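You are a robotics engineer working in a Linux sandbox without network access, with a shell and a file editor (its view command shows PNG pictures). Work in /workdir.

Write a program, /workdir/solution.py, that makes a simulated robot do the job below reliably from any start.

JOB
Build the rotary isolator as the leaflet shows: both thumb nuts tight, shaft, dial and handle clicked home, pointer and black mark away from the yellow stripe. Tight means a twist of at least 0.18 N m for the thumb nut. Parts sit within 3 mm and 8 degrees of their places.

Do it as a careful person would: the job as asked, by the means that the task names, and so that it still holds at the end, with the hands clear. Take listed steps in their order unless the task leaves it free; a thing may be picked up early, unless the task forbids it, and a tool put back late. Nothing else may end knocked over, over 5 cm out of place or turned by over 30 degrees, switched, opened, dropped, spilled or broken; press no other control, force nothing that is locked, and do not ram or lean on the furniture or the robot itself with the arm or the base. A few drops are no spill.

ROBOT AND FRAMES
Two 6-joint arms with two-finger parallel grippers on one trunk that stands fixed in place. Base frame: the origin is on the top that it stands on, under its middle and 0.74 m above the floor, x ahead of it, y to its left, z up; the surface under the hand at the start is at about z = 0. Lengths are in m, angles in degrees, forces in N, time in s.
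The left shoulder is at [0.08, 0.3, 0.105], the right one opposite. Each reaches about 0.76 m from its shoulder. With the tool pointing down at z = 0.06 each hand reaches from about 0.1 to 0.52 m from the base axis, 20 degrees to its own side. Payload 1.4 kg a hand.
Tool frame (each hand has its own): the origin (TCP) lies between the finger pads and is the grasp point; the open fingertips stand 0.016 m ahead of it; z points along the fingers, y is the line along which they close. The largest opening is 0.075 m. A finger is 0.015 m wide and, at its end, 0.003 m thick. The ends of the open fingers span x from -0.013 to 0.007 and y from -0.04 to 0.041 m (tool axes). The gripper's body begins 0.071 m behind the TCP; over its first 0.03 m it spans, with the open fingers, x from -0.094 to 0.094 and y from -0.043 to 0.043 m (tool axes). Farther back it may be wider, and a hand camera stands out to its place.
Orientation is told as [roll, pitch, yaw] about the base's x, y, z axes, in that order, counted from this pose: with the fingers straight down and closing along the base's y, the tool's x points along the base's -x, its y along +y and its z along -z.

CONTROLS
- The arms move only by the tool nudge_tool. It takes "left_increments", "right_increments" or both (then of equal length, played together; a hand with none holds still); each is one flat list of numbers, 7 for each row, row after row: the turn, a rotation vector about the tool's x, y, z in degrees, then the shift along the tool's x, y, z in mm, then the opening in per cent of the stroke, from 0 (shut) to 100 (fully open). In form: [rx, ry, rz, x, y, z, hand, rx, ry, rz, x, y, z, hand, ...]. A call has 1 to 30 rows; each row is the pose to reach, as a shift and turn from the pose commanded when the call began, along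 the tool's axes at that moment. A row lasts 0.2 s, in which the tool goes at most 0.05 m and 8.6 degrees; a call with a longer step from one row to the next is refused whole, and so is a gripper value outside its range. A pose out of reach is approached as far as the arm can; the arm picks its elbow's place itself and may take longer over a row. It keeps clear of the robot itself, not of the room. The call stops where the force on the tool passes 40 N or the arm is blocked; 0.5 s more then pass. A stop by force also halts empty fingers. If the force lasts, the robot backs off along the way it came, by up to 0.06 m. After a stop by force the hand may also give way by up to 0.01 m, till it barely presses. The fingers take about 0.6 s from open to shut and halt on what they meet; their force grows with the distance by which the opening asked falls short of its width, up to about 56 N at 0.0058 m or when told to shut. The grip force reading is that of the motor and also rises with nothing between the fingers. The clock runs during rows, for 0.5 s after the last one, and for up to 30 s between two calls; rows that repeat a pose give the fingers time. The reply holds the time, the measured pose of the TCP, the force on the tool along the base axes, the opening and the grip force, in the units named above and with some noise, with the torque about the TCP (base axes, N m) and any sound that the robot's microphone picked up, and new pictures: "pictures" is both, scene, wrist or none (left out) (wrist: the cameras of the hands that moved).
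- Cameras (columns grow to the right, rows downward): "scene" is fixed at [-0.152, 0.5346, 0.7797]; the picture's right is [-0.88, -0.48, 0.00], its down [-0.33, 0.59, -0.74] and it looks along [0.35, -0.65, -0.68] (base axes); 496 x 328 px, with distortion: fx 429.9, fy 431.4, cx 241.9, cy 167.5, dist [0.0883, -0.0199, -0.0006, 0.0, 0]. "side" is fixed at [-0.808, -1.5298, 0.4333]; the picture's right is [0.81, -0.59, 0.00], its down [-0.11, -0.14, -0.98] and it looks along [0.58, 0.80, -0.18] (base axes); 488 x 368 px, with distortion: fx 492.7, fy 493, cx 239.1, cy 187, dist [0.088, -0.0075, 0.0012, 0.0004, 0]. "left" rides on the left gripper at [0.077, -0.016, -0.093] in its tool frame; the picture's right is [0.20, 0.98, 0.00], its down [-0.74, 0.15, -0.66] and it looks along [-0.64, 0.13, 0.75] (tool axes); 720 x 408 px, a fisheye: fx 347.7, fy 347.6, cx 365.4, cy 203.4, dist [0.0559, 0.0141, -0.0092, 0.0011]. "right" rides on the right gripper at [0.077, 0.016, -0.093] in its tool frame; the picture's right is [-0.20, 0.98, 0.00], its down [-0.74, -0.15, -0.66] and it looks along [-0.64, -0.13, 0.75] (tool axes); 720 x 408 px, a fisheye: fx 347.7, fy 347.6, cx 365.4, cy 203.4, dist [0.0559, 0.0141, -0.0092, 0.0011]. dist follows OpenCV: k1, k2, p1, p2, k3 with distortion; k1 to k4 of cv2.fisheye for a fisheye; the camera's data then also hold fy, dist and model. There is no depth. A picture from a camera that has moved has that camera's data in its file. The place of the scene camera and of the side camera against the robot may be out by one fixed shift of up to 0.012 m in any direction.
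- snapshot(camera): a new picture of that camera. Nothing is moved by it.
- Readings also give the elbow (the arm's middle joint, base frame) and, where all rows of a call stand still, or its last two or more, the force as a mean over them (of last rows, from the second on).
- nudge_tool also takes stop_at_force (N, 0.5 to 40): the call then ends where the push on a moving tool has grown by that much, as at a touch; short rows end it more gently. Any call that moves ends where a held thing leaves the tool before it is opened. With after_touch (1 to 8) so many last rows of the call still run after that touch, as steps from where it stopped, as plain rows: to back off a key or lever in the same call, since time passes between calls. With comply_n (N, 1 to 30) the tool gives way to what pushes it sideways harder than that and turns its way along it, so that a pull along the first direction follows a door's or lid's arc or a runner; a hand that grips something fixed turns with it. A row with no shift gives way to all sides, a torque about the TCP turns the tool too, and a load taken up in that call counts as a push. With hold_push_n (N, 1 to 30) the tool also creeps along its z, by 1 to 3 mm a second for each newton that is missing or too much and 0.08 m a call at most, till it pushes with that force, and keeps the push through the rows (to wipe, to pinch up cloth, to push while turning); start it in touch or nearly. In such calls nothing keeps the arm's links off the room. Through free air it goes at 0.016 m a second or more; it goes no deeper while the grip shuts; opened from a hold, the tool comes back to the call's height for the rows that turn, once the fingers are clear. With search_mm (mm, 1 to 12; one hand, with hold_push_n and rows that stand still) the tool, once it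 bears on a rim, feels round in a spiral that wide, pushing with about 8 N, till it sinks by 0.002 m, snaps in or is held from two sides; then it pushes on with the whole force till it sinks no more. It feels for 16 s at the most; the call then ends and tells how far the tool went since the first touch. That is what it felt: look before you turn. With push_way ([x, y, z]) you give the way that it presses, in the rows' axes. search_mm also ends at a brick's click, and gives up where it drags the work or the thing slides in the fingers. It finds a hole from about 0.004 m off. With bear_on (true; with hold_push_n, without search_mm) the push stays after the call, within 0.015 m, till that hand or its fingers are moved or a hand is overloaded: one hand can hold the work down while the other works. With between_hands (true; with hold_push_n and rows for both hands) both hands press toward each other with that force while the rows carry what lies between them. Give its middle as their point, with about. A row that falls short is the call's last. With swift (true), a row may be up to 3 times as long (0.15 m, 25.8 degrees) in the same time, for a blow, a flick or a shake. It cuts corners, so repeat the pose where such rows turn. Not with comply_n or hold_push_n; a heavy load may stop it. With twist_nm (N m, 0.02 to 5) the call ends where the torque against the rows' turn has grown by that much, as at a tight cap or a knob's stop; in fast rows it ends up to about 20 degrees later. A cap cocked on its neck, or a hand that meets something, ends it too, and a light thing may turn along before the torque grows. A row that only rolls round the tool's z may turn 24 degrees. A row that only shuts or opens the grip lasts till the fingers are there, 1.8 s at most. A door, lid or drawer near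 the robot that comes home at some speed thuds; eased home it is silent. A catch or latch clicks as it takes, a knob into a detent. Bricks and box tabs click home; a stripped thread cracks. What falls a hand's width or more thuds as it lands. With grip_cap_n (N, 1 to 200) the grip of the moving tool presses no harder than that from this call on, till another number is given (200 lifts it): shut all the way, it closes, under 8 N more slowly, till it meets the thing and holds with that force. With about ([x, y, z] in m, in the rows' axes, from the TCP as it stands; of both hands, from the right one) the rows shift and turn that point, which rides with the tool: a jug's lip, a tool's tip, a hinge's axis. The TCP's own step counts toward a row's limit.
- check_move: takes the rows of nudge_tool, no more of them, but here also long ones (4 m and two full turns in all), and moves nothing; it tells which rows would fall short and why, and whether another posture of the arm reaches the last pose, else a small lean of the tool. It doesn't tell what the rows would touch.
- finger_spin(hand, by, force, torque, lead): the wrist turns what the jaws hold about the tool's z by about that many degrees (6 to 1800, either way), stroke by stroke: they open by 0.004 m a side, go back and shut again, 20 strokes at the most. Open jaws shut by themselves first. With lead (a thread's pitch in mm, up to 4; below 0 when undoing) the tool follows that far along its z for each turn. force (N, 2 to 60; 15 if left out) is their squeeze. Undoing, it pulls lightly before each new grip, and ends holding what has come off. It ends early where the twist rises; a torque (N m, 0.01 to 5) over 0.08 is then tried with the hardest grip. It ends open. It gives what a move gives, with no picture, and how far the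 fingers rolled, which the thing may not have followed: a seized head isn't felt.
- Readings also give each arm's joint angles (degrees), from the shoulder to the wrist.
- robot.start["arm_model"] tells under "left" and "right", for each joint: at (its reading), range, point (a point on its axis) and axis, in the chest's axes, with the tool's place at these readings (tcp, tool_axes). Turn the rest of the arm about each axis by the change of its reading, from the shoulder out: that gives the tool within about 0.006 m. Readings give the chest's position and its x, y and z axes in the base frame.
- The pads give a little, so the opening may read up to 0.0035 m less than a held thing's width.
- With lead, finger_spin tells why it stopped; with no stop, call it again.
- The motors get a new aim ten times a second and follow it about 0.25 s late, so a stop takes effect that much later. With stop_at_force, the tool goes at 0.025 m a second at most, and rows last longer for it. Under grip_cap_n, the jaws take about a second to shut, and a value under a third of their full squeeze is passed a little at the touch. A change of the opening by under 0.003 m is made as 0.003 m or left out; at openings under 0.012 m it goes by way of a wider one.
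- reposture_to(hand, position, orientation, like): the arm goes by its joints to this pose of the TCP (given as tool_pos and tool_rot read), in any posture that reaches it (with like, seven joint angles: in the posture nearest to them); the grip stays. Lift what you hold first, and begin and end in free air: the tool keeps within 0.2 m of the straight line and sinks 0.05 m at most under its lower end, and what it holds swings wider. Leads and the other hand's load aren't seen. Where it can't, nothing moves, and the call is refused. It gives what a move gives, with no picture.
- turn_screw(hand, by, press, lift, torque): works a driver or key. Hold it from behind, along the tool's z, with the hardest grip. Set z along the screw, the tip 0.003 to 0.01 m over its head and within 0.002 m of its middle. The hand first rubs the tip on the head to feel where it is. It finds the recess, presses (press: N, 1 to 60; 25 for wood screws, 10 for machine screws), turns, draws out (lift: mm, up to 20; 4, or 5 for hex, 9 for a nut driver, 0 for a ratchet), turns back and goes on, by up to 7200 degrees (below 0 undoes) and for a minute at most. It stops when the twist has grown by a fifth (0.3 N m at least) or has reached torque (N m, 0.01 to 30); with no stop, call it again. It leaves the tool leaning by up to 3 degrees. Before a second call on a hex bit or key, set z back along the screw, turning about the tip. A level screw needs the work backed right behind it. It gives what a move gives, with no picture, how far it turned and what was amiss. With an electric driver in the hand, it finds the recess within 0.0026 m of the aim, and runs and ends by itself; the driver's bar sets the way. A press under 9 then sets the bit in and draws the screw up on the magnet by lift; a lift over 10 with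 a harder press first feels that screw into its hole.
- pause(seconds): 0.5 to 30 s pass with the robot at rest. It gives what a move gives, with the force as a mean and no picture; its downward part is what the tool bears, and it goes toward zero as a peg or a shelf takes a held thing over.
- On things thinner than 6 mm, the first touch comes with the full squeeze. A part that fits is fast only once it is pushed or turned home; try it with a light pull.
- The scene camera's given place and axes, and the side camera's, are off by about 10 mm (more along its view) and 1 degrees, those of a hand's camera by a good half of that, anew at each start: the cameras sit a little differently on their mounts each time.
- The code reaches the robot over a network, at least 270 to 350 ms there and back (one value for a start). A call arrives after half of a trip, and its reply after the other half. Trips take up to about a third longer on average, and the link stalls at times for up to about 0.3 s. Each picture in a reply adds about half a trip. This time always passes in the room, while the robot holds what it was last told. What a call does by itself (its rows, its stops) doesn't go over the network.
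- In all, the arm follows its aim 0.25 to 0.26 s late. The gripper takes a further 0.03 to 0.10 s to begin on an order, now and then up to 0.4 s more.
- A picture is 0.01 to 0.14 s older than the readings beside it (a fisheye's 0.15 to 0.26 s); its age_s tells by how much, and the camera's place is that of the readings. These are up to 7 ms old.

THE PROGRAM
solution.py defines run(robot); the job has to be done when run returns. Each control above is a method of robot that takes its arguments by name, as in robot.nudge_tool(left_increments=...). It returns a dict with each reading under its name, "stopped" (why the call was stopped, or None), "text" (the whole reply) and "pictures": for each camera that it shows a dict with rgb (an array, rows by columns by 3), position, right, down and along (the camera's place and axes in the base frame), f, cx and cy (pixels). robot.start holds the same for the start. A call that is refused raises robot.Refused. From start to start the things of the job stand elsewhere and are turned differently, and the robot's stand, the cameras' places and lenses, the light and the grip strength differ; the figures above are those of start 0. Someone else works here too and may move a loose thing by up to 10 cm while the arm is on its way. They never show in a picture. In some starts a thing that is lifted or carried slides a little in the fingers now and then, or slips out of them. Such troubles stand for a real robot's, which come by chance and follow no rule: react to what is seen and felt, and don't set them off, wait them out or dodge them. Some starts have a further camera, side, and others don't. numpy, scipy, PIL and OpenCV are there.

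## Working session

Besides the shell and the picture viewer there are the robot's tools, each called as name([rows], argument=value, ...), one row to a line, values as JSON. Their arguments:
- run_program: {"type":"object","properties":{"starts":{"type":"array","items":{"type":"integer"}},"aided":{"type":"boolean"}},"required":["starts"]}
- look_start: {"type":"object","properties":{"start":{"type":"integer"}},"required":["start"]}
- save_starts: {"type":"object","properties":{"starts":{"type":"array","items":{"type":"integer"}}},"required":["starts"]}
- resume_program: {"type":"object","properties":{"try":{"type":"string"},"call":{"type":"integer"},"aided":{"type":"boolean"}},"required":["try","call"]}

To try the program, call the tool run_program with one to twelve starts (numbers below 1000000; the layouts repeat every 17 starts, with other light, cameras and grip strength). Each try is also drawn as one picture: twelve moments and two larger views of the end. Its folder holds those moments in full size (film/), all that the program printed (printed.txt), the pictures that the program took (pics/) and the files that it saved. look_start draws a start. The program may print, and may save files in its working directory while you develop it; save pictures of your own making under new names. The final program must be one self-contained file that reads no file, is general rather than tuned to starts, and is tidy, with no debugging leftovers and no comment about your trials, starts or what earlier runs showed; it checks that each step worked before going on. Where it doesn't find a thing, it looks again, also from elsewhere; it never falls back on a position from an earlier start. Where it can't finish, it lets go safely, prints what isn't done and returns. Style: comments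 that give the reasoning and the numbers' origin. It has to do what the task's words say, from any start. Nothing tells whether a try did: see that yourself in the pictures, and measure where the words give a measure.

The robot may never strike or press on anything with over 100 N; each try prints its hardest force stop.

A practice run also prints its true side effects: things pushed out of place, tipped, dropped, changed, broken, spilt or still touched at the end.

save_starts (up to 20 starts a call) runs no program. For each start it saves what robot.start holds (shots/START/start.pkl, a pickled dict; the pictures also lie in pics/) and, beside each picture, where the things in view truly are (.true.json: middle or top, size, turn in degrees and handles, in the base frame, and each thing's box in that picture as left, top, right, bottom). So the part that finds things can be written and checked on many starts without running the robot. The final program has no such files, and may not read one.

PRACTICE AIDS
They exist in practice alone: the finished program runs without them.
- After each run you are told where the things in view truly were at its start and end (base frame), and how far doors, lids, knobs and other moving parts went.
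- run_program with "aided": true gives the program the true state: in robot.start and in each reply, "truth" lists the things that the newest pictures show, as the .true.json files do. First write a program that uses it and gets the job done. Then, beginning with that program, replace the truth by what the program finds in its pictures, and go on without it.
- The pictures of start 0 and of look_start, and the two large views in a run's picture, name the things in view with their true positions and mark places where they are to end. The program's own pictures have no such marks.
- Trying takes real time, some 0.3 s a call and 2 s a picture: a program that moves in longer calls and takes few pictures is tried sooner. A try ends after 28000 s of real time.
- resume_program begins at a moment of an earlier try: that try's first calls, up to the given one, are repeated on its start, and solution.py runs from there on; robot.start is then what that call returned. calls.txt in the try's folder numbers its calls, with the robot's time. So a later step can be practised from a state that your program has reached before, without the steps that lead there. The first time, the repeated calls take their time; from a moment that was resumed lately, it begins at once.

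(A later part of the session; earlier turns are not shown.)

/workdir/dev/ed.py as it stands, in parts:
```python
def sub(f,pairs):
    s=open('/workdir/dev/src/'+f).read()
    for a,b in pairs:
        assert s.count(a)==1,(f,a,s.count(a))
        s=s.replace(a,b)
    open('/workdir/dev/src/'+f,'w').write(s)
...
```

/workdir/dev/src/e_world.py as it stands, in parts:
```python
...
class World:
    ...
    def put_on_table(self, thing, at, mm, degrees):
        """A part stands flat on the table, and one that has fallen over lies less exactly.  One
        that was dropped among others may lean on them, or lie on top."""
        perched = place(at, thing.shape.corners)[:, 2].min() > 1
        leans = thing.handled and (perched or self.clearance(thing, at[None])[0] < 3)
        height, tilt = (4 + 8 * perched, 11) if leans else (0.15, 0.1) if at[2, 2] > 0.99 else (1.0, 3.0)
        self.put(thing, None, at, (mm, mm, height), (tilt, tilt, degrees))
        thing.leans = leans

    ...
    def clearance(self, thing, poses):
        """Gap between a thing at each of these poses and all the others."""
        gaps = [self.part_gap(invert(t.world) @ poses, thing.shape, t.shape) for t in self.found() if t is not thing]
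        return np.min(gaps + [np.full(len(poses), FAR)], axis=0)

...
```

```bash
cd /workdir/dev; cat src/h_job.py; cat t86.py; cat rec.py
```

```text
# --------------------------------------------------------------------------- the job

# Heights on the base, as close pictures of the built-in parts give them.
SHAFT_FOOT, STACK_FOOT, PLATE_TOP, DIAL_FOOT, SHAFT_TOP = 9.5, 15.0, 69.0, 69.5, 104.0
SNAP_PARTS = ("shaft", "dial", "handle")
PITCH, THREAD_START = 1.0, 7.0                  # an M6 nut slides on till it is 7 mm over the plate


class Step:
    """One part to fit: its seat on the base, and the heights of its foot, falling, at which it
    meets something that it has to pass over or go into."""

    def __init__(self, kind, x, y, z, entries):
        self.kind, self.seat, self.entries = kind, shift(x, y, z), [e - z for e in entries]
        self.thing = None                       # the part, once it is built in
        self.failed = []                        # headings of the grips with which it did not go in


def leaflet_steps():
    steps = [Step("shaft", 0, 0, SHAFT_FOOT, [BLOCK_TOP])]
    for level, colour in enumerate(("brown", "black", "grey")):
        z = STACK_FOOT + level * DECK_HEIGHT
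        steps += [Step(f"{colour} deck", 0, 0, z, [SHAFT_TOP, STUD_TOP]),
                  Step("cam", 0, 0, z + DECK_FLOOR, [SHAFT_TOP]),
                  Step("bridge", 0, SLOT_Y - 0.5, z + DECK_FLOOR, [])]
    return steps + [Step("end plate", 0, 0, STACK_FOOT + 3 * DECK_HEIGHT, [SHAFT_TOP, STUD_TOP]),
                    *[Step("nut", x, 0, PLATE_TOP + THREAD_START, [STUD_TOP]) for x in (-STUD_X, STUD_X)],
                    Step("dial", 0, 0, DIAL_FOOT, [SHAFT_TOP]),
                    Step("handle", 0, 0, DIAL_FOOT + 24, [SHAFT_TOP])]


class Builder(Handler):
    """Fetches the parts and fits them onto the base."""

    def __init__(self, robot):
        super().__init__(robot)
        self.steps = leaflet_steps()

    def rise_over(self, step):
        """Height over its seat from which a part comes straight down."""
        top = STUD_TOP if step.kind in ("shaft", "bridge", "nut") else SHAFT_TOP
        return top + 12 - step.seat[2, 3]

    def fitting_costs(self, step, tools, widths, needed):
        """Cost of fitting the part with the tool at each of these poses in its frame, and the
        seat for each: the cheapest of the turns at which the part is the same.  A part that snaps
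        needs room to be pressed; a bridge drops the last bit if the fingers stand on its rim."""
        above = 1.5 if step.kind == "bridge" else -2.0 * (step.kind in SNAP_PARTS)
        period = PERIOD.get(step.kind, 2 * np.pi)
        seats = step.seat @ pose(np.outer(np.arange(0, 2 * np.pi - 0.01, period), UP))
        goals = (self.base.world @ shift(z=above) @ seats[:, None] @ tools).reshape(-1, 4, 4)
        openings = np.tile(np.asarray(widths) + LET_GO, len(seats))
        costs = self.descents(self.fitter, goals, self.rise_over(step), openings, needed,
                              self.unbuilt(step.kind), upright=True)
        costs = costs.reshape(len(seats), -1)
        return costs.min(0), seats[costs.argmin(0)]

    @property
    def fitter(self):
        return min(self.arms, key=lambda arm: norm(arm.shoulder - self.base.middle))

    def wanted_grips(self, step):
        """The grips with which the part can be fitted, with their costs."""
        choice = [g for g in GRIPS[step.kind] if g.key[2] < 45]         # a steeper hand skids under load
        for needed in (0.8, -0.7):
            costs = self.fitting_costs(step, np.array([g.tool for g in choice]), [g.width for g in choice], needed)[0]
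            if np.isfinite(costs).any():
                return {g: c + 2 * step.failed.count(g.key[1]) for g, c in zip(choice, costs) if c < np.inf}
        raise Trouble(f"the hand can't bring the {step.kind} to its place")

    def unbuilt(self, kind):
        return [t for t in self.found() if t.kind == kind and all(t is not step.thing for step in self.steps)]

    def loose_part(self, kind):
        """A part of this kind that is not built in yet; it is searched for if need be.  One in a
        hand or lying wrongly on the base comes first."""
        self.insist_on(kind, lambda: self.unbuilt(kind))
        return min(self.unbuilt(kind), key=lambda t: (t.parent is None, norm(t.middle - self.base.middle)))

    def take_stock(self):
        """Look for loose things that are no longer where they were: they may now be in the way."""
        self.drop_doubtful()
        for thing in self.missing():
            if thing.pose is None and not thing.sought:
                thing.sought = True
                self.look_for(lambda: thing.pose is not None, thing.last)
        self.insist_on("base", lambda: self.base.pose is not None)

    def fetch(self, step):
        """Get the part into the fitting hand in such a way that it can be fitted; returns the seat.
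        After three tries with one hold, the part is set down and taken anew."""
        arm = self.fitter
        for _ in range(6):
            thing, wanted = self.loose_part(step.kind), self.wanted_grips(step)
            takable = thing.parent is None or thing.parent is self.base and thing.kind != "bridge"
            if thing.parent is arm:
                cost, seat = self.fitting_costs(step, invert(thing.pose)[None], [arm.width + 1.5], -0.7)
                arm.tries += 1
                if cost[0] < np.inf and thing.misses < 3 and arm.tries <= 3:
                    return seat[0]
                step.failed += [arm.grip.key[1]] * (arm.tries > 1)
            elif takable and not thing.toppled and len(thing.tried) < 3:
                best = self.best_grips(arm, thing, list(wanted), list(wanted.values()))
                self.log("fetch", None, None, step.kind, *[(g.key, round(c, 1)) for c, g in best])
                if best:
                    self.pick(arm, thing, best[0][1])
                    continue
            self.move_over(thing, arm, wanted)
        raise Trouble(f"no fit grip on the {step.kind} was got")

    def over(self, arm, seat, height):
        """Pose of the tool with its part this high over the seat."""
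        return self.base.world @ shift(z=height) @ seat @ invert(arm.held.pose)

    def offset(self, thing, seat):
        """How far a part is from its seat, as a twist."""
        return untwist(invert(self.base.world @ seat) @ thing.world)

    def sees_base(self, arm, picture):
        built_on = any(t.parent is self.base for t in self.fits)
        return built_on or self.refind(arm, picture, self.base, (4, 4, 0), (0, 0, 4))

    def find_base(self, arm, picture):
        if not self.sees_base(arm, picture):
            raise Trouble("the base can't be made out")

    def bring_over(self, arm, step, seat):
        """Carry the part over its seat, making sure of it and of the base.  A wide part hides
        the base, so that is first looked at from beside, best on the camera's side of the hand."""
        rise, side = self.rise_over(step), np.sign(arm.mount[1, 3])
        for aside in (-55, 80, -90) if "deck" in step.kind or step.kind == "end plate" else (0, -45, 45):
            goal = self.over(arm, seat, rise) @ shift(y=aside * side)
            q, reached = arm.approach(goal)
            if reached and self.gap(arm, q[None])[0] > 3:
                picture = self.travel(arm, goal)
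                self.check_load(arm)
                if self.sees_base(arm, picture):
                    return self.slide(arm, self.over(arm, seat, rise), step=15.0, still=1)
        raise Trouble("the base can't be made out")

    def close_in(self, arm, seat, height):
        """Come down to this height over the seat and look.  The last corrections are made on the
        way down, so that the joints that carry the descent keep to one side of their friction.
        A bridge has only 2.5 mm to pass the cam, so it comes down farther out."""
        thing = arm.held
        foot = place(thing.pose, thing.shape.corners[thing.shape.corners[:, 2] == 0])
        wide = shift(y=-2.5 * (thing.kind == "bridge")) @ seat
        self.slide(arm, self.over(arm, wide, height + 7), step=8.0, still=1)
        self.settle(arm, self.over(arm, wide, height + 5), foot, 1.0, tries=1)
        self.look(arm)
        self.check_load(arm)
        for above in (3.5, 2, 1, 0.3, 0):
            off = self.settle(arm, self.over(arm, wide if above > 3 else seat, height + above), foot, 0.5, tries=1)
            if off < 0.6 and above < 3 or arm.bears:
                break

    def feel_in(self, arm, force=4.0, reach=3.0):
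        """Let the robot feel round for the way in; it then pushes on as far as the part goes."""
        lower = arm.chain(arm.solve(shift(z=-10) @ arm.tool, arm.q)[0])[0]
        way = (invert(arm.read) @ lower)[:3, 3]
        arm.play(arm.q[None], still=1, hold_push_n=force, search_mm=reach, push_way=(way / norm(way)).round(4).tolist())
        self.log("feel", None, None, arm.force, arm.reply["text"])

    def look_again(self, arm):
        """Measure where the part has got to; its push may have moved the loose base."""
        self.belief.loosen(self.base, "pose", np.diag(spreads((1, 1, 0), (0, 0, 1)) ** 2))
        self.look(arm)
        self.check_load(arm, seen=False)

    def lower(self, arm, step, seat):
        """Thread the part over or into what it meets, down to its seat."""
        def height():
            self.log("at", None, None, self.offset(arm.held, seat) * [1, 1, 1, 57.3, 57.3, 57.3])
            # What the links have given under a load since the last picture isn't in the readings.
            return self.offset(arm.held, seat)[2] + GIVE * max(arm.force[2] - arm.force_looked[2], 0)

        for entry in step.entries:
            if height() > entry + 1:
                self.close_in(arm, seat, entry + 1.5)
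                self.sink(arm, self.over(arm, seat, max(entry - 4.5, -0.5)), 1.3)
            if height() > entry - 2.2:
                self.feel_in(arm)
                self.look_again(arm)
            if height() > entry - 1.7:
                raise Trouble(f"the {step.kind} does not go on")
        if height() > 7:
            self.sink(arm, self.over(arm, seat, 4), 3.0)
        self.sink(arm, self.over(arm, seat, 0), 1.3)
        if height() > (4 if step.kind == "nut" else 9):
            raise Trouble(f"the {step.kind} sticks on its way down")

    def slot_in(self, arm, seat):
        """Put a bridge into its slot, whose 3 mm rim is too low for that search.  A picture tells
        whether it has passed the rim, on which the fingertips may then stand; if not, places
        round about are tried.  A leaning hand skids inward when it bears, so outer ones come first."""
        for x, y in ((0, -0.2), (0, -1.1), (0, 0.7), (0.8, -0.2), (-0.8, -0.2), (0, -2.0)):
            aim = shift(x, y) @ seat
            self.close_in(arm, aim, RIM + 1.5)
            self.sink(arm, self.over(arm, aim, -0.7), 1.3)
            self.look_again(arm)
            off = self.offset(arm.held, seat)
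            self.log("slot", None, None, off * [1, 1, 1, 57.3, 57.3, 57.3], arm.force)
            tips = off[2] + place(invert(arm.held.pose), PAD_POINTS)[:, 2].min()
            if off[2] < 1.3 or (off[2] < 2.1 or tips < RIM + 1.2) and norm(off[:2]) < 1:
                return
        raise Trouble("the bridge does not go into its slot")

    def press_home(self, arm):
        """Press harder and harder till the part snaps in, which takes 13 to 23 N.  The arm gives
        about 1 mm for 3 N, and more where it is stretched out; only then is it aimed past 15 mm."""
        start = arm.tool
        for depth in (4, 7, 9, 11, 13, 15, 17, 19, 21):
            ran = arm.play(arm.solve(shift(z=-depth) @ start, arm.q)[0][None], still=1, pressing=True)
            self.log("press", None, None, depth, arm.tool[:3, 3] - start[:3, 3], arm.force, arm.reply["text"])
            if "snap" in arm.heard or not ran or arm.force[2] > (32 if depth < 15 else 21):
                break
        arm.play(arm.q[None], still=1)
        if "snap" not in arm.heard:
            raise Trouble(f"the {arm.held.kind} does not click home")

    def fit(self, arm, step, seat):
        thing = arm.held
        self.bring_over(arm, step, seat)
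        arm.heard = ""
        if step.kind == "bridge":
            self.slot_in(arm, seat)
        else:
            self.lower(arm, step, seat)
        if step.kind in SNAP_PARTS:
            self.press_home(arm)
        # A part that is down but seems to be beside its seat has taken the loose base along.
        aside = max(norm(self.offset(thing, seat)[:2]) - 1, 0)
        self.belief.loosen(self.base, "pose", np.diag(spreads((aside, aside, 0), (0, 0, 0.6 * aside)) ** 2))
        clear = self.over(arm, seat, self.rise_over(step))
        step.thing = thing
        self.let_go(arm, 22 * UP, self.base, seat, (0.6, 0.6, 1.0), (1, 1, 2))
        self.slide(arm, clear, step=12.0)

    def in_seat(self, thing):
        off = self.offset(thing, thing.left_at)
        if thing.kind == "nut":                 # it may have turned and gone on down
            off[2:] = max(off[2], 0), 0, 0, 0
        return norm(off[:3]) < 2.8 and norm(off[3:]) < 7 * DEG

    def inspect(self, arm, step):
        """See that a part has stayed in its seat.  One that seems not to have is measured afresh
        from elsewhere, and if that agrees it counts as loose again.  One that has clicked is home."""
        thing, picture, traces, doubted = step.thing, self.look(arm), [], False
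        for _ in range(3):
            if picture is None:
                break
            if not self.refind(arm, picture, thing, 3, 8):
                fit, telling = self.measure(arm, picture, thing)
                traces += [fit.grade] * telling if fit else []
            elif self.in_seat(thing) or doubted:
                break
            else:
                doubted = True
                self.belief.loosen(thing, "pose", np.diag(spreads(3, 3) ** 2))
                self.belief.loosen(self.base, "pose", np.diag(spreads((2, 2, 0), (0, 0, 2)) ** 2))
            picture, _ = self.view(arm, thing.middle[None], np.ones(1), farthest=300)
        if thing.kind == "bridge" and picture is not None:
            self.allow_for_roll(arm, picture, thing)
        self.log("fitted", None, None, thing in self.fits, self.offset(thing, thing.left_at) * [1, 1, 1, 57.3, 57.3, 57.3], traces, doubted)
        if thing.kind in SNAP_PARTS:
            if not self.in_seat(thing):
                self.put(thing, self.base, thing.left_at, 0.6, 1)
            return
        if thing not in self.fits and traces and max(traces) < 0.36:
            self.lose(thing)
        elif not thing.roll and self.in_seat(thing):
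            return
        step.thing = None
        raise Trouble(f"the {thing.kind} is not in its seat")
"""search for dropped parts in the recorded pictures"""
import pickle, sys, time, snap, rec
from sol import *
cases = pickle.load(open('/tmp/cases.pkl', 'rb'))
ks = [int(k) for k in sys.argv[1].split(',')] if ',' in sys.argv[1] else list(range(len(cases)))[int(sys.argv[1])::2]
rec.OUT[0] = open(f'/tmp/s{ks[0]}.txt', 'w')
for k in ks:
    c = cases[k]; out = []; t0 = time.time()
    for i in c['pics'][:int(sys.argv[2])]:
        job, arm, data = snap.load(c['run'], i); job.surveyed = True; job.fits = {}
        prev = snap.snaps(c['run'])[c['pics'][0] - 1][3]['things']
        n = next(j for j, t in enumerate(prev) if t[1] and t[1][0] == 'arm') if any(t[1] and t[1][0] == 'arm' for t in prev) else None
        if n is None:
            n = next((j for j, t in enumerate(snap.snaps(c['run'])[c['pics'][0]][2]['things']) if t[0] is None and job.things[j].kind == c['kind']), None)
        if n is None: continue
        thing = job.things[n]
        for t in job.things: t.taken_from = None; t.leans = False
        thing.pose, thing.parent, thing.taken_from, thing.last = None, None, pose(), c['at']
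        job.missing = lambda: [thing] * (thing.pose is None)
        rec.say('CASE', k, i); job.search(arm, Picture(data))
        if thing.pose is None: out.append('-')
        else:
            d = thing.middle - c['true']; out.append(f"[{norm(d[:2]):.0f} z{d[2]:+.0f} t{np.arccos(thing.pose[2,2].clip(-1,1))/DEG:.0f}{'L' * int(thing.leans)} m{job.fits[thing].merit:.2f}]")
    print(k, c['kind'], c['state'], c['true'][2], ' '.join(out), f'{time.time() - t0:.0f}s', flush=True)
import cv2, pickle, time, numpy as np, sol
class Rec:
    """records every call"""
    def __init__(s, r): s.r = r; s.start = r.start; s.Refused = r.Refused; s.base_calls = 0; s.log = [('start', {}, r.start)]
    def __getattr__(s, n):
        def f(**kw):
            t = time.time(); o = getattr(s.r, n)(**kw); s.log.append((n, kw, {**o, 'pictures': None, 'wall': (t, time.time())}))
            h = [l for l in o['text'].split('\n') if l.startswith(('heard', 'stopped'))]
            if h: say('CALL', s.base_calls + len(s.log) - 1, o.get('clock'), ' | '.join(h)[:140])
            return o
        return f
    def save(s): pickle.dump(s.log, open('log.pkl', 'wb'))
OUT = [None]
def say(*a):
    if OUT[0] is None: OUT[0] = open('dev.txt', 'w')
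    print(*a, file=OUT[0], flush=True)
def brief(t): return ' | '.join(l for l in t.split('\n') if not l.startswith(('left_', 'right_', 'chest', 'clock', 'right joints', 'left joints')))
def log(self, what, side, fit, *a, **k):
    f = lambda v: brief(v) if isinstance(v, str) else np.round(v, 2) if not isinstance(v, (bool, tuple, type(None))) else v
    if fit is None: say(what, side or '', *[f(v) for v in a]); return
    say(f'  {what:14s} {side[0]} m={fit.merit:.2f} e={fit.edge_merit:.2f} b={fit.body_merit:.2f} k={fit.mark_merit:.2f}',
        (f'n={len(fit.sight.edges)} r={np.linalg.norm(fit.view[:3,3]):.0f}' if fit.merit else ''), *[f(v) for v in a], *[f(v) for v in k.values()])
sol.World.log = log
import os, sys, traceback
np.set_printoptions(linewidth=200, suppress=True, precision=2)
def checkpoint(job, name):
    R = job.robot; job.robot = None
    for a in job.arms: a.robot = None
    fits, job.fits, job.fits_before = job.fits, {}, {}
    n = getattr(R, 'base_calls', 0) + len(R.log) - 1
    g, job.glimpses = job.glimpses, []; pickle.dump((n, job), open(f'ck_{name}.pkl', 'wb')); job.glimpses = g; say('CHECKPOINT', name, n)
    job.robot, job.fits = R, fits
    for a in job.arms: a.robot = R
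def restore(R, path):
    n, job = pickle.load(open(path, 'rb')); job.robot = R
    if R is not None: R.base_calls = n
    for t in job.things: t.__dict__.setdefault('tried', []); t.__dict__.setdefault('leeway', 0.0); t.__dict__.setdefault('leans', False); t.__dict__.setdefault('sought', False); t.__dict__.setdefault('grade', 1.0); t.__dict__.setdefault('taken_from', t.pose)
    for t in job.things: t.__dict__.setdefault('left_at', next((getattr(st, 'rests', None) for st in getattr(job, 'steps', []) if st.thing is t), None))
    for a in job.arms: a.robot = R; a.heard = ''; a.__dict__.setdefault('sure_looks', 8); a.__dict__.setdefault('force_looked', a.force); a.__dict__.setdefault('tries', 0); a.__dict__.setdefault('grip', None)
    job.__dict__.setdefault('fits_before', {}); return job
# ---- state snapshots at each picture
SNAPS = []
ARM_KEYS = 'q errors rest mount opening width q_looked finger_fits'.split()
def state(job):
    ref = lambda p: None if p is None else ('arm', job.arms.index(p)) if p in job.arms else ('thing', job.things.index(p))
    return dict(things=[(t.pose, ref(t.parent), t.seen, t.misses) for t in job.things], cov=job.belief.covariance.astype(np.float64), leaflet=job.leaflet,
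                arms=[({k: getattr(a, k) for k in ARM_KEYS}, ref(a.held)) for a in job.arms])
def set_state(job, s):
    deref = lambda r: None if r is None else (job.arms if r[0] == 'arm' else job.things)[r[1]]
    for t, (p, r, seen, misses) in zip(job.things, s['things']): t.pose, t.parent, t.seen, t.misses, t.shape = p, deref(r), seen, misses, sol.SHAPES[t.kind]
    for a, (d, h) in zip(job.arms, s['arms']): a.__dict__.update(d); a.held = deref(h)
    job.belief.covariance, job.leaflet = s['cov'].copy(), s['leaflet']
def record_snaps():
    take_in = sol.World.take_in
    def f(self, arm, data):
        before = state(self); say(f'PIC {len(SNAPS)} call {self.robot.base_calls + len(self.robot.log) - 1}'); out = take_in(self, arm, data)
        d = dict(data); d['rgb'] = cv2.imencode('.png', data['rgb'])[1]
        with open('snaps.pkl', 'ab') as f: pickle.dump((self.arms.index(arm), d, before, state(self)), f)
        SNAPS.append(0); return out
    sol.World.take_in = f
```

```bash
cd /workdir/dev; export OMP_NUM_THREADS=1; cat > /tmp/e.py <<'EOF'
from ed import *
sub('e_world', [("leans = thing.handled and (perched or self.clearance(thing, at[None])[0] < 3)", "leans = thing.handled and bool(perched or self.clearance(thing, at[None])[0] < 3)")])
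EOF
cat ed.py; cat build.sh; cat exps.py | sed -n '/def drops/,$p'; cat t84.py; cat src/j_run.py
```

```text
def sub(f,pairs):
    s=open('/workdir/dev/src/'+f).read()
    for a,b in pairs:
        assert s.count(a)==1,(f,a,s.count(a))
        s=s.replace(a,b)
    open('/workdir/dev/src/'+f,'w').write(s)
def cut(f,a,b,new):
    s=open('/workdir/dev/src/'+f).read(); i=s.index(a); j=s.index(b,i) if b else len(s)
    open('/workdir/dev/src/'+f,'w').write(s[:i]+new+s[j:])
#!/bin/bash
cd /workdir/dev; cat src/*.py > sol.py
def drops(job, R):
    """let parts fall on the way to the base, and see whether they are found and can be taken again"""
    import time; t0 = time.time(); arm = job.fitter; job.ATTEMPTS = 3
    rng = np.random.default_rng(int(abs(arm.q[0]) * 1e7) % 100000)
    small = [t for t in job.found() if t.kind in ('nut', 'cam', 'handle', 'dial')]
    rest = [t for t in job.found() if t.kind not in ('nut', 'cam', 'handle', 'dial', 'base')]
    order = list(rng.permutation(small)) + list(rng.permutation(rest))[:4] + list(rng.permutation(small))
    out, n = [], 0
    for thing in order:
        if time.time() - t0 > 1500: break
        if thing.pose is None or thing.toppled or thing.parent is not None: continue
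        step = next(s for s in job.steps if s.kind == thing.kind)
        try:
            job.retreat(arm); wanted = job.wanted_grips(step)
            best = job.best_grips(arm, thing, list(wanted), list(wanted.values()))
            if not best: continue
            job.pick(arm, thing, best[0][1])
            seat = job.fitting_costs(step, invert(thing.pose)[None], [arm.width + 1.5], -0.7)[1][0]
            q, ok = arm.approach(job.over(arm, seat, job.rise_over(step)))
            corners = job.route(arm, q, search=100) or [arm.q, arm.solve(shift(z=40) @ arm.tool, arm.q)[0]]
            path = np.vstack([arm.between(a, b, 0.5) for a, b in zip(corners, corners[1:])])
            k = min(int(rng.integers(3, 11)), len(path) - 1)
            at = arm.tool_at(path[k]) @ thing.pose
            arm.play(path[:k + 2], still=2, opening=arm.width + 9, at_row=k)
            job.lose(thing); thing.tried = []; n += 1; rec.say('DROP', n, thing.kind, at[:3, 3].round(), best[0][1].key)
            job.retreat(arm)
            near = np.exp(-0.5 * (norm(SPOTS - thing.last * [1, 1, 0]) / 80) ** 2)
            found = job.survey(lambda: thing.pose is not None, near, job.arms, 5)
            if found and thing.kind == 'bridge':
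                pic, _ = job.view(arm, thing.middle[None], np.ones(1), farthest=250)
                if pic is not None: job.allow_for_roll(arm, pic, thing)
            state = 'LOST' if not found else 'side' if thing.toppled else 'ok'
            rec.say('RESULT', n, thing.kind, state, at[:3, 3].round(), len(rec.SNAPS), thing.middle.round() if found else '', round(thing.grade, 2), round(job.fits[thing].merit, 2) if thing in job.fits else '')
            out.append(f'{thing.kind[:4]}:{state}')
            if not found:
                job.__dict__.setdefault('gone', []).append(thing)
                World.missing = lambda s: [t for t in s.things if t.pose is None and t not in s.__dict__.get('gone', [])]
            rec.checkpoint(job, f'd{n}')
        except (Trouble, R.Refused, ValueError) as e:
            rec.say('TROUBLE', str(e))
            if arm.held is not None:
                try: job.retreat(arm); job.move_over(arm.held, arm, {GRIPS[arm.held.kind][0]: 0.0})
                except Exception as e:
                    rec.say('TROUBLE2', str(e))
                    if arm.held is not None: break
    print(' '.join(out))
"""crops of dropped parts, by the truth"""
import glob, pickle, sys, snap, mont, rec
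from sol import *
NAMES = {'cam': 'cam', 'nut': 'nut', 'dial': 'dial', 'handle': 'handle', 'end': 'end plate', 'brown': 'deck', 'black': 'deck', 'grey': 'deck', 'bridge': 'bridge', 'shaft': 'shaft'}
cases = []
for d in sorted(glob.glob('/workdir/runs/053_*')):
    run = d.split('/')[-1]; log = pickle.load(open(d + '/log.pkl', 'rb')); pics = []; calls = {}
    for l in open(d + '/dev.txt'):
        w = l.split()
        if l.startswith('PIC'): calls[int(w[1])] = int(w[3]); pics.append(int(w[1]))
        if l.startswith('DROP'): pics = []; at = np.array(l[l.index('[') + 1:l.index(']')].split(), float)
        if l.startswith('RESULT'):
            state = next(x for x in w if x in ('ok', 'side', 'LOST')); c = []
            for i in pics:
                t = log[calls[i]][2].get('truth'); t = t['things'] if isinstance(t, dict) else t or []
                c += [(np.array(x['centre']) * 1000, x['yaw']) for x in t if NAMES[w[2]] in x['name']]
            before = set()
            for e in log[:calls[pics[0]] - 12] if pics else []:
                t = e[2].get('truth'); t = t['things'] if isinstance(t, dict) else t or []
                before |= {tuple(np.round(np.array(x['centre']) * 1000)) for x in t if NAMES[w[2]] in x['name']}
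            c = [x for x in c if tuple(np.round(x[0])) not in before] or c
            if c:
                p, yaw = min(c, key=lambda x: norm((x[0] - at)[:2]))
                cases.append(dict(run=run, n=int(w[1]), kind=' '.join(w[2:w.index(state)]), state=state, pics=pics, true=p, yaw=yaw, at=at, line=l.strip()))
            else: print('no truth', run, l.strip())
pickle.dump(cases, open('/tmp/cases.pkl', 'wb'))
Z = {'cam': 6, 'nut': 7, 'dial': 12, 'handle': 15, 'end plate': 7, 'bridge': 5, 'shaft': 47}
for k, c in enumerate(cases):
    if c['state'] == 'LOST' or c['state'] == 'ok' and abs(c['true'][2] - Z.get(c['kind'], 8)) > 0.7 or c['state'] == 'side' and c['kind'] != 'shaft' and abs(c['true'][2] - {'cam': 9, 'nut': 12, 'bridge': 5}[c['kind']]) > 1.1:
        print(k, c['run'][4:], c['line'][7:], c['true'], c['pics'])


# --------------------------------------------------------------------------- the run

class Job(Tightener):
    """Takes the leaflet's steps in order and tries a step anew after a mishap."""

    ATTEMPTS = 16

    def retreat(self, arm):
        """Let go of whatever is fixed, and rise straight till the hand and its load are clear.
        A mishap at the loose base may have shifted that."""
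        if self.base.pose is not None and norm(arm.tool[:3, 3] - self.base.middle) < 130:
            self.belief.loosen(self.base, "pose", np.diag(spreads((2.5, 2.5, 0), (0, 0, 2)) ** 2))
        if arm.held is None and arm.command == 0:
            arm.play(arm.q[None], still=3, opening=arm.opening + 10)
        if arm.held is not None and arm.opening < arm.width - 3:
            self.lose(arm.held)
        tools = pose(at=np.outer(np.arange(0, 140, 10), UP)) @ arm.tool
        gaps = self.things_gap(tools, arm.opening, (), arm.held and (arm.held.shape, arm.held.pose))
        for tool in tools[np.argmax(gaps >= min(8, gaps.max())):0:-1]:
            path = arm.line(tool, 6.0)
            if path is not None and self.room_gap(arm, path, arm.opening).min() > -3:
                arm.play(path, still=1)
                break

    def persist(self, name, action):
        """Do something; after a mishap, get clear and try it anew.  A picture that shows too
        little can make a fit break down with a ValueError, which counts as one."""
        for attempt in range(self.ATTEMPTS):
            try:
                self.log("STEP", None, None, name, attempt)
                for arm in self.arms if attempt else []:
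                    self.retreat(arm)
                return action()
            except (Trouble, self.robot.Refused, ValueError) as trouble:
                print(f"{name}: {trouble}"[:160])
                self.log("TROUBLE", None, None, str(trouble))
        raise Trouble(f"{self.ATTEMPTS} tries at the {name} failed")

    def carry_out(self, step):
        """Take a step of the leaflet, or what is left of it.  A nut that has gone 3 mm down its
        thread can't have left its stud, and must not be pulled at."""
        self.take_stock()
        if step.thing is None:
            self.fit(self.fitter, step, self.fetch(step))
        if step.kind != "nut" or step.thing.pose[2, 3] > step.seat[2, 3] - 3:
            self.inspect(self.fitter, step)
        if step.kind == "nut":
            self.tighten(self.fitter, step.thing)

    def wind_up(self):
        """Put down whatever is still held, and take the hands away."""
        for arm in self.arms:
            try:
                self.retreat(arm)
                if arm.held is not None:
                    self.move_over(arm.held, arm, {GRIPS[arm.held.kind][0]: 0.0})
                self.rest(arm)
            except Exception as trouble:
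                print(f"The {arm.side} hand is not put away: {trouble}")


def run(robot):
    job = Job(robot)
    to_do = list(job.steps)
    try:
        job.persist("survey", job.explore)
        while to_do:
            job.persist(to_do[0].kind, lambda: job.carry_out(to_do[0]))
            to_do.pop(0)
    except Exception as trouble:                # whatever went wrong, the hands still have to let go
        print(f"Stopped, because {trouble}. Not done: {', '.join(step.kind for step in to_do)}.")
    job.wind_up()
    if not to_do:
        print("The isolator is built.")
```

```bash
cd /workdir/dev; export OMP_NUM_THREADS=1; sed -i "s/sub('e_world'/sub('e_world.py'/" /tmp/e.py; PYTHONPATH=. python /tmp/e.py; bash build.sh; (timeout 500 python t86.py 5,7,16,21,28,35,54,58,64,77,78,83,39 3 > /tmp/o1.txt 2>&1 &  timeout 500 python t86.py 55,84,93,102,122,124,125,132,136,148,111,69,47 3 > /tmp/o2.txt 2>&1; wait); cat /tmp/o1.txt /tmp/o2.txt
```

```text
5 dial LOST 16.0 [20 z+1 t42 m0.73] - [20 z+1 t42 m0.75] 1s
7 grey deck ok 13.0 [25 z-1 t6L m0.82] [24 z+0 t5L m0.78] [22 z-2 t5L m0.82] 4s
16 nut ok 8.0 [21 z-2 t19L m0.84] 1s
21 cam LOST 22.0 [3 z+4 t2L m0.81] [1 z+5 t0L m0.89] [3 z+5 t0L m0.90] 3s
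28 handle LOST 14.0 [4 z+1 t121 m0.76] [4 z+0 t124 m0.78] - 4s
35 cam LOST 6.0 [14 z-0 t0 m0.88] - - 3s
54 handle LOST 14.0 [29 z-0 t124 m0.83] [28 z-0 t125 m0.81] [28 z-0 t127 m0.88] 2s
58 dial LOST 16.0 [13 z+1 t43L m0.86] [13 z-2 t42L m0.81] - 1s
64 black deck ok 16.0 [29 z-1 t9L m0.82] - - 1s
77 cam ok 19.0 [15 z+2 t11L m0.86] [16 z+3 t1L m0.86] [291 z-13 t0 m0.73] 3s
78 cam LOST 22.0 [10 z+2 t2L m0.81] - [12 z+3 t1L m0.91] 3s
83 handle LOST 14.0 [15 z-0 t124 m0.81] [16 z+0 t124 m0.79] - 3s
39 cam ok 6.0 [84 z-1 t9L m0.86] [14 z+1 t178 m0.70] - 4s
55 nut ok 7.0 [27 z-0 t179 m0.66] [27 z-0 t179 m0.60] [27 z-1 t179 m0.61] 2s
84 nut LOST 7.0 [16 z-0 t0 m0.84] - - 2s
93 black deck ok 13.0 [11 z-0 t7L m0.81] - [11 z-0 t7L m0.71] 3s
102 handle LOST 21.0 [15 z-9 t115L m0.70] [10 z+1 t24L m0.87] [11 z-11 t108L m0.71] 3s
122 cam LOST 8.0 - [7 z-0 t13L m0.81] - 4s
124 cam LOST 22.0 [9 z+0 t13L m0.87] [6 z+8 t0L m0.84] [12 z+5 t1L m0.88] 4s
125 dial ok 16.0 [8 z-2 t24L m0.86] [10 z-3 t20L m0.92] [9 z-1 t25L m0.89] 2s
132 dial LOST 16.0 [3 z+1 t43 m0.82] [2 z+0 t43L m0.71] [2 z-0 t42L m0.83] 4s
136 end plate LOST 16.0 [1 z+3 t22L m0.84] [1 z+1 t21L m0.82] [1 z+3 t4L m0.74] 1s
148 handle LOST 14.0 [10 z-1 t128 m0.89] [11 z-0 t125 m0.81] [11 z+0 t125 m0.73] 3s
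111 cam ok 6.0 [14 z-0 t179 m0.74] [17 z-1 t179 m0.62] [14 z-0 t179 m0.76] 4s
69 cam ok 6.0 - [25 z-0 t179 m0.80] - 3s
47 cam side 6.0 [31 z-0 t179 m0.84] - - 1s
```

```bash
cd /workdir/dev; export OMP_NUM_THREADS=1; (timeout 560 python t86.py 0 2 > /tmp/o1.txt 2>&1 &  timeout 560 python t86.py 1 2 > /tmp/o2.txt 2>&1; wait); cat /tmp/o1.txt /tmp/o2.txt | sort -n | awk '{$NF=""; print}' | sed 's/ m0/ /g; s/ ok / /' | paste - - | cut -c1-170
```

```text
0 nut 7.0 [23 z-1 t0 .80] - 	1 nut 7.0 [28 z-1 t0 .80] - 
2 cam 6.0 [23 z-0 t0 .80] - 	3 cam 6.0 [26 z-0 t178 .89] [26 z-0 t180 .79] 
4 handle 15.0 [24 z-1 t0 .85] - 	5 dial LOST 16.0 [20 z+1 t42 .73] - 
6 cam 6.0 [22 z-0 t179 .86] - 	7 grey deck 13.0 [25 z-1 t6L .82] [24 z+0 t5L .78] 
8 bridge 5.0 [20 z-0 t0 .83] [20 z-1 t0 .90] 	9 brown deck 8.0 [25 z-0 t0 .86] - 
10 bridge 5.0 [26 z-0 t0 .90] [26 z-0 t0 .86] 	11 cam side 9.0 [26 z+1 t89L .65] [26 z+2 t90L .83] 
12 handle 15.0 [23 z-1 t0 .87] [23 z-1 t0 .74] 	13 cam 6.0 [21 z-0 t0 .87] [303 z+3 t90 .92] 
14 cam side 10.0 [29 z-0 t90 .77] - 	15 nut side 12.0 [26 z+1 t89 .67] [26 z+1 t90 .61] 
16 nut 8.0 [21 z-2 t19L .84] 	17 handle 15.0 [5 z-1 t0 .86] - 
18 nut 7.0 [5 z-1 t0 .74] - 	19 nut 7.0 [3 z-1 t0 .78] [4 z-0 t0 .65] 
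20 cam 6.0 [5 z-0 t0 .84] - 	21 cam LOST 22.0 [3 z+4 t2L .81] [1 z+5 t0L .89] 
22 cam 6.0 [7 z-0 t179 .81] [7 z-0 t0 .83] 	23 bridge 5.0 [6 z-1 t0 .82] - 
24 end plate 7.0 [2 z+1 t0L .84] - 	25 cam 6.0 [4 z-0 t178 .87] [3 z-0 t179 .81] 
26 nut 7.0 [4 z-1 t0 .74] - 	27 nut 7.0 [4 z-0 t0 .69] - 
28 handle LOST 14.0 [4 z+1 t121 .76] [4 z+0 t124 .78] 	29 handle 15.0 [16 z-1 t0 .75] - 
30 cam 6.0 [14 z-0 t0 .77] - 	31 cam 6.0 [14 z+0 t2L .76] - 
32 nut 7.0 [13 z+2 t1L .80] [14 z-0 t1L .87] 	33 dial 12.0 [13 z-0 t0L .86] - 
34 nut 7.0 [14 z-1 t0 .77] - 	35 cam LOST 6.0 [14 z-0 t0 .88] - 
36 shaft side 9.0 [188 z+4 t87L .74] [15 z-2 t96L .78] 	37 black deck 8.0 [14 z+0 t0 .82] [13 z-0 t0 .77] 
38 brown deck 8.0 [15 z+0 t0 .81] - 	39 cam 6.0 [84 z-1 t9L .86] [14 z+1 t178 .70] 
40 dial 12.0 [14 z+0 t0 .87] - 	41 nut 7.0 [14 z-1 t0 .75] - 
42 handle 15.0 [15 z-1 t0 .78] - 	43 nut 7.0 [14 z-0 t0 .76] [14 z-0 t0 .77] 
44 cam side 9.0 [25 z+5 t1L .77] [13 z+2 t82L .87] 	45 nut 7.0 [34 z-0 t0 .77] [33 z-0 t0 .81] 
46 cam 6.0 [30 z+4 t1L .74] [31 z+2 t0L .87] 	47 cam side 6.0 [31 z-0 t179 .84] - 
48 nut 7.0 [23 z-0 t0 .74] - 	49 handle 15.0 [24 z-0 t0 .78] [23 z-1 t0 .76] 
50 cam side 9.0 [24 z+1 t89 .88] - 	51 brown deck 8.0 [29 z+0 t0 .89] [29 z-0 t0 .83] 
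52 end plate 7.0 [35 z-0 t0 .79] - 	53 cam side 9.0 [31 z+0 t91 .86] - 
54 handle LOST 14.0 [29 z-0 t124 .83] [28 z-0 t125 .81] 	55 nut 7.0 [27 z-0 t179 .66] [27 z-0 t179 .60] 
56 nut 7.0 [33 z-1 t0 .81] [33 z-0 t0 .79] 	57 cam 6.0 [36 z+2 t175L .88] 
58 dial LOST 16.0 [13 z+1 t43L .86] [13 z-2 t42L .81] 	59 cam 6.0 [18 z-0 t0 .85] [18 z-0 t0 .88] 
60 nut 7.0 [17 z-1 t0 .82] [555 z-6 t23L .73] 	61 cam 6.0 [20 z-0 t0 .77] - 
62 handle 15.0 [10 z-1 t0 .76] - 	63 nut 7.0 [16 z-1 t0 .79] - 
64 black deck 16.0 [29 z-1 t9L .82] - 	65 bridge 5.0 [8 z-0 t0 .88] [8 z-1 t0 .87] 
66 end plate 7.0 [24 z+0 t2L .82] - 	67 handle 15.0 [13 z-1 t0 .79] [14 z+4 t91 .73] 
68 cam 6.0 [11 z-0 t0 .76] [12 z-0 t0 .78] 	69 cam 6.0 - [25 z-0 t179 .80] 
70 nut side 12.0 [14 z+0 t91 .78] - 	71 nut 7.0 [15 z-0 t1L .80] - 
72 cam 6.0 [16 z-0 t0 .87] 	73 nut 7.0 [15 z-0 t0 .76] - 
74 nut 7.0 [17 z-1 t0 .81] - 	75 dial 12.0 [12 z+0 t0 .93] - 
76 handle 15.0 [19 z-9 t135L .80] - 	77 cam 19.0 [15 z+2 t11L .86] [16 z+3 t1L .86] 
78 cam LOST 22.0 [10 z+2 t2L .81] - 	79 bridge 5.0 [17 z-1 t0 .70] [16 z-1 t0 .77] 
80 shaft 47.0 [13 z-0 t0 .73] [255 z-27 t73L .80] 	81 black deck 8.0 [19 z+0 t0 .82] - 
82 dial 12.0 [12 z-0 t0 .90] [12 z-0 t0 .90] 	83 handle LOST 14.0 [15 z-0 t124 .81] [16 z+0 t124 .79] 
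84 nut LOST 7.0 [16 z-0 t0 .84] - 	85 nut side 12.0 [15 z+0 t91 .82] - 
86 cam 6.0 [91 z+18 t2L .88] 	87 cam side 9.0 [12 z+2 t77L .84] - 
88 nut 7.0 [13 z-1 t0 .68] [13 z-1 t0 .70] 	89 cam 6.0 [13 z-0 t180 .84] [13 z-0 t0 .82] 
90 nut 7.0 [13 z-1 t0 .73] [12 z-1 t0 .70] 	91 cam 6.0 [13 z-0 t179 .87] [13 z-0 t0 .81] 
92 dial 12.0 [13 z+0 t0 .91] - 	93 black deck 13.0 [11 z-0 t7L .81] - 
94 grey deck 8.0 [11 z-0 t0 .78] - 	95 nut 7.0 [12 z-1 t0 .73] [12 z-1 t0 .80] 
96 cam 6.0 [13 z-0 t177 .81] - 	97 cam 6.0 [12 z-0 t0 .70] [12 z-0 t179 .73] 
98 nut 7.0 [13 z-1 t0 .70] [13 z-1 t0 .71] 	99 dial 12.0 [13 z+0 t0 .88] 
100 nut 7.0 [15 z-1 t0 .78] [14 z-0 t0 .78] 	101 nut side 12.0 [11 z+0 t91 .71] [11 z+0 t90 .61] 
102 handle LOST 21.0 [15 z-9 t115L .70] [10 z+1 t24L .87] 	103 cam 6.0 [19 z-0 t179 .86] - 
104 dial 12.0 [12 z+0 t0 .87] - 	105 cam 6.0 [12 z-0 t0 .88] - 
106 brown deck 8.0 [25 z+0 t0 .76] - 	107 shaft side 16.0 [14 z-14 t102L .88] [18 z-5 t90L .91] 
108 bridge 5.0 [8 z-1 t0 .65] - 	109 dial 12.0 [12 z+0 t0 .86] - 
110 nut side 12.0 [15 z+0 t91 .67] [14 z-0 t90 .64] 	111 cam 6.0 [14 z-0 t179 .74] [17 z-1 t179 .62] 
112 cam 6.0 [18 z-0 t178 .85] 	113 nut 7.0 [10 z-0 t0 .78] - 
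114 dial 12.0 [10 z-0 t1L .88] - 	115 cam 6.0 [8 z-0 t0 .82] [498 z-0 t0 .75] 
116 cam 6.0 [9 z-0 t0 .80] - 	117 nut 7.0 [12 z-0 t0 .74] [12 z-1 t0 .76] 
118 handle 15.0 [11 z-1 t0 .81] [11 z-1 t0 .72] 	119 bridge 5.0 [10 z-0 t0 .90] [10 z-0 t0 .90] 
120 brown deck 8.0 [8 z-0 t1L .86] - 	121 nut 7.0 [11 z-1 t0 .73] - 
122 cam LOST 8.0 - [7 z-0 t13L .81] 	123 nut 7.0 [10 z-0 t0 .81] [9 z+1 t0L .84] 
124 cam LOST 22.0 [9 z+0 t13L .87] [6 z+8 t0L .84] 	125 dial 16.0 [8 z-2 t24L .86] [10 z-3 t20L .92] 
126 handle 15.0 [11 z-2 t127L .83] [9 z-2 t2L .87] 	127 cam 6.0 [3 z-0 t0 .76] - 
128 nut 7.0 [6 z-1 t0 .73] [6 z-1 t0 .66] 	129 nut side 12.0 [147 z+5 t90L .72] - 
130 cam 6.0 [6 z-0 t0 .73] - 	131 handle 15.0 [5 z-1 t0 .79] - 
132 dial LOST 16.0 [3 z+1 t43 .82] [2 z+0 t43L .71] 	133 cam 6.0 [2 z-0 t0 .75] - 
134 brown deck 8.0 [4 z-0 t0 .85] - 	135 bridge 5.0 - - 
136 end plate LOST 16.0 [1 z+3 t22L .84] [1 z+1 t21L .82] 	137 shaft side 7.0 [9 z-2 t94L .80] 
138 cam 6.0 [12 z-0 t0 .87] - 	139 nut 7.0 [10 z-1 t0 .81] [10 z-1 t0 .79] 
140 cam 6.0 [12 z-0 t178 .74] - 	141 cam 6.0 [13 z-0 t0 .73] - 
142 dial 12.0 [12 z-0 t0 .87] [13 z-0 t0 .86] 	143 handle 15.0 [11 z-1 t0 .83] - 
144 bridge 5.0 [10 z-0 t0 .82] [10 z-0 t0 .88] 	145 shaft side 9.0 [11 z-1 t96L .84] - 
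146 black deck 8.0 [13 z-0 t0 .85] - 	147 bridge 5.0 [149 z+14 t4L .87] [12 z-1 t0 .86] 
148 handle LOST 14.0 [10 z-1 t128 .89] [11 z-0 t125 .81] 	149 cam 6.0 [12 z-0 t0 .72] - 
150 nut 7.0 [11 z-1 t0 .72] [11 z-0 t1L .80] 	151 dial 12.0 [13 z-0 t0 .87] 
```

```bash
cd /workdir/dev; cat t85.py; cat snap.py; sed -n '/^class Fit/,$p' src/d_picture.py
```

```text
import pickle, sys, snap, mont
from sol import *
cases = pickle.load(open('/tmp/cases.pkl', 'rb'))
def crop(c, size=120, rank=0):
    best = []
    for i in c['pics']:
        job, arm, data = snap.load(c['run'], i); cam = arm.tool @ arm.mount
        p = place(invert(cam), c['true'][None]); px = arm.lens.project(p)
        if p[0, 2] > 0 and arm.lens.shows(px, 25)[0] and not fingers_hide(arm.mount[:3, 3], place(arm.mount, p), arm.opening, 8)[0]:
            r = int((SHAPES[c['kind']].radius * 1.5 + 8) * 348 / norm(p)[0]); u, v = px[0].astype(int)
            im = np.pad(data['rgb'], ((300, 300), (300, 300), (0, 0)))[v + 300 - r:v + 300 + r, u + 300 - r:u + 300 + r][::-1, ::-1]
            best.append((norm(p)[0], i, cv2.resize(im, (size, size), interpolation=cv2.INTER_CUBIC)))
    best.sort(key=lambda b: b[0])
    return best[min(rank, len(best) - 1)][1:] if best else (-1, np.zeros((size, size, 3), np.uint8))
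if __name__ == '__main__':
    ks = [int(k) for k in sys.argv[1].split(',')] if sys.argv[1][0].isdigit() else [k for k, c in enumerate(cases) if c['kind'] in sys.argv[1].split(',') and c['state'] != 'LOST']
    size = int(sys.argv[2]); ims = []
    for k in ks:
        i, im = crop(cases[k], size); im = np.ascontiguousarray(im); cv2.putText(im, f"{k} {cases[k]['state']}", (2, 12), 0, 0.45, (255, 0, 0), 1); ims.append(im)
    mont.grid(ims, 1400 // size)
"""snap.py RUN i,j,.. [crop x0,y0,x1,y1 (upright)] [scale] [n = no overlay]: pictures with the filter's outlines"""
import sys, pickle, glob, rec, mont, sol
from sol import *
_c = {}
def snaps(run):
    if run not in _c:
        _c.clear(); out = []; f = open(f'/workdir/runs/{run}/snaps.pkl', 'rb')
        while True:
            try: out.append(pickle.load(f))
            except EOFError: break
        _c[run] = out[0] if isinstance(out[0], list) else out
    return _c[run]
_job = []
def load(run, i, after=True):
    if not _job: _job.append(rec.restore(None, '/workdir/runs/011_start2/ck_1.pkl'))
    job = _job[0]; k, data, b, a = snaps(run)[i]
    if data['rgb'].ndim < 3: data = {**data, 'rgb': cv2.imdecode(data['rgb'], 1)}
    rec.set_state(job, a if after else b); arm = job.arms[k]; arm.lens = Lens(data)
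    return job, arm, data
def overlay(job, arm, data, crop, s, draw=True):
    x0, y0, x1, y1 = crop; im = cv2.resize(data['rgb'][::-1, ::-1][y0:y1, x0:x1], None, fx=s, fy=s, interpolation=cv2.INTER_CUBIC)
    class P: lens = arm.lens
    for t in job.found() if draw else []:
        view = job.expect(arm, t)[0]
        if view[2, 3] < 0: continue
        sight = Sight(P, t.shape, view, job.cover(arm, t), most=5000)
        if len(sight.edges):
            for u, v in ((arm.lens.size - 1 - sight.outline(view)[1] - [x0, y0] + .5) * s - .5):
                cv2.circle(im, (int(u * 8), int(v * 8)), 7, (255, 0, 255) if t.parent is arm else (0, 255, 255) if t.parent else (255, 255, 0), -1, cv2.LINE_AA, 3)
    return im
if __name__ == '__main__':
    a = sys.argv; crop = tuple(map(int, a[3].split(','))) if len(a) > 3 else (0, 0, 720, 408); s = float(a[4]) if len(a) > 4 else 1
    ims = [overlay(*load(a[1], int(i)), crop, s, len(a) < 6) for i in a[2].split(',')]
    mont.grid(ims, max(1, min(len(ims), 1500 // ims[0].shape[1]))); print(len(snaps(a[1])))
class Fit:
    """A pose fitted to the edges of a picture, from `start`, drawn toward `expected` as the
    covariance says.  `offset` and `noise` are what the edges alone tell, against `expected`."""

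    def __init__(self, sight, start, expected, covariance, reaches=(5, 4, 3, 2, 2)):
        view, stiffness = start, np.linalg.inv(covariance)
        self.merit = self.grade = self.edge_merit = self.body_merit = self.mark_merit = 0.0
        for turn, reach in enumerate(reaches):
            if turn in (0, 3):
                sight = Sight(sight.picture, sight.shape, view, sight.hidden)
            if len(sight.edges) < 15:
                return
            points, pixels, normals = sight.outline(view)
            off, contrast = sight.picture.edges_near(pixels, normals, reach)
            rates, lone = sight.rates(view, points, pixels, normals), self.lone(pixels, normals)
            trust, scale = lone * contrast ** 2 / (contrast ** 2 + 50), max(0.35, reach / 5)
            offset, step = untwist(invert(expected) @ view), np.zeros(6)
            for _ in range(4):
                weight = trust / (1 + ((off - rates @ step) / scale) ** 2) / (2 * scale) ** 2
                information, pull = (rates.T * weight) @ rates, (rates.T * weight) @ off
                step = np.linalg.solve(information + stiffness, pull - stiffness @ offset)
            view = view @ twist(step)
        loose = np.linalg.inv(information + np.diag(spreads(100, 60) ** -2))
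        self.view, self.sight, self.expected = view, sight, expected
        self.offset = offset + step + loose @ (pull - information @ step)
        # Errors along one edge go together, and the shapes are true to about 0.1 mm.
        ray = view[:3, :3].T @ view[:3, 3]
        self.noise = 3 * loose + np.diag(spreads(0.08, 0.15) ** 2)
        self.noise[:3, :3] += np.outer(ray, ray) * 0.003 ** 2
        self.edge_merit = (trust * np.exp(-(off - rates @ step) ** 2)).sum() / max(lone.sum(), 1)
        _, self.body_merit, self.mark_merit = (m[0] for m in sight.merits(view, np.zeros((1, 2), int)))
        self.merit = 0.5 * self.edge_merit + 0.3 * self.body_merit + 0.2 * self.mark_merit
        self.grade = 0.6 * self.edge_merit + 0.4 * self.body_merit     # for parts in shadow, whose marks fade

    @staticmethod
    def lone(pixels, normals):
        """Edge points with no parallel edge so near that the two would blur into one."""
        a, b = cKDTree(pixels).query_pairs(4.0, output_type="ndarray").T
        apart = np.abs(((pixels[a] - pixels[b]) * normals[a]).sum(1))
        beside = np.abs(((pixels[a] - pixels[b]) * normals[b]).sum(1))
        close = (np.abs((normals[a] * normals[b]).sum(1)) > 0.95) & (np.minimum(apart, beside) > 0.7) & (apart < 2.3)
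        out = np.ones(len(pixels), bool)
        out[a[close]] = out[b[close]] = False
        return out


class FingerOutline:
    """The edges of the open fingers that their own camera sees, as measured in pictures; they
    stand in for a Shape, to find where the camera sits on the hand."""

    LINES = (((5.1, 0, 16), (5.6, 3, 17.2)), ((5.6, 3, 17.2), (5.8, 7.8, -11)), ((5.8, 7.8, -11), (6, 21.8, -45)),
             ((5.1, 0, 16), (6.3, 3.15, -50)), ((5.1, 0, 16), (-6.7, 0.3, 16)),
             ((-6.7, 0.3, 16), (-28.7, 1, -9)), ((-28.7, 1, -9), (-52.3, 2.8, -35)))

    def __init__(self, opening):
        lines = [(np.array(line) + [0, opening / 2 - 0.3, 0]) * [1, s, 1] for line in self.LINES for s in (1, -1)]
        rows = [(p, (b - a) / norm(b - a)) for a, b in lines for p in along(a, b, 2.0)]
        self.points, self.ways = map(np.array, zip(*rows))
        self.skin = np.array([(5.7, s * (opening / 2 + 3.5), z) for z in range(-30, 0, 3) for s in (1, -1)])
        self.skin_colours, self.marked = np.full(len(self.skin), "black"), np.zeros(len(self.skin), bool)

    def edges_seen_from(self, eye):
        return np.arange(len(self.points))

    def skin_seen_from(self, eye):
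        return np.arange(len(self.skin))
```

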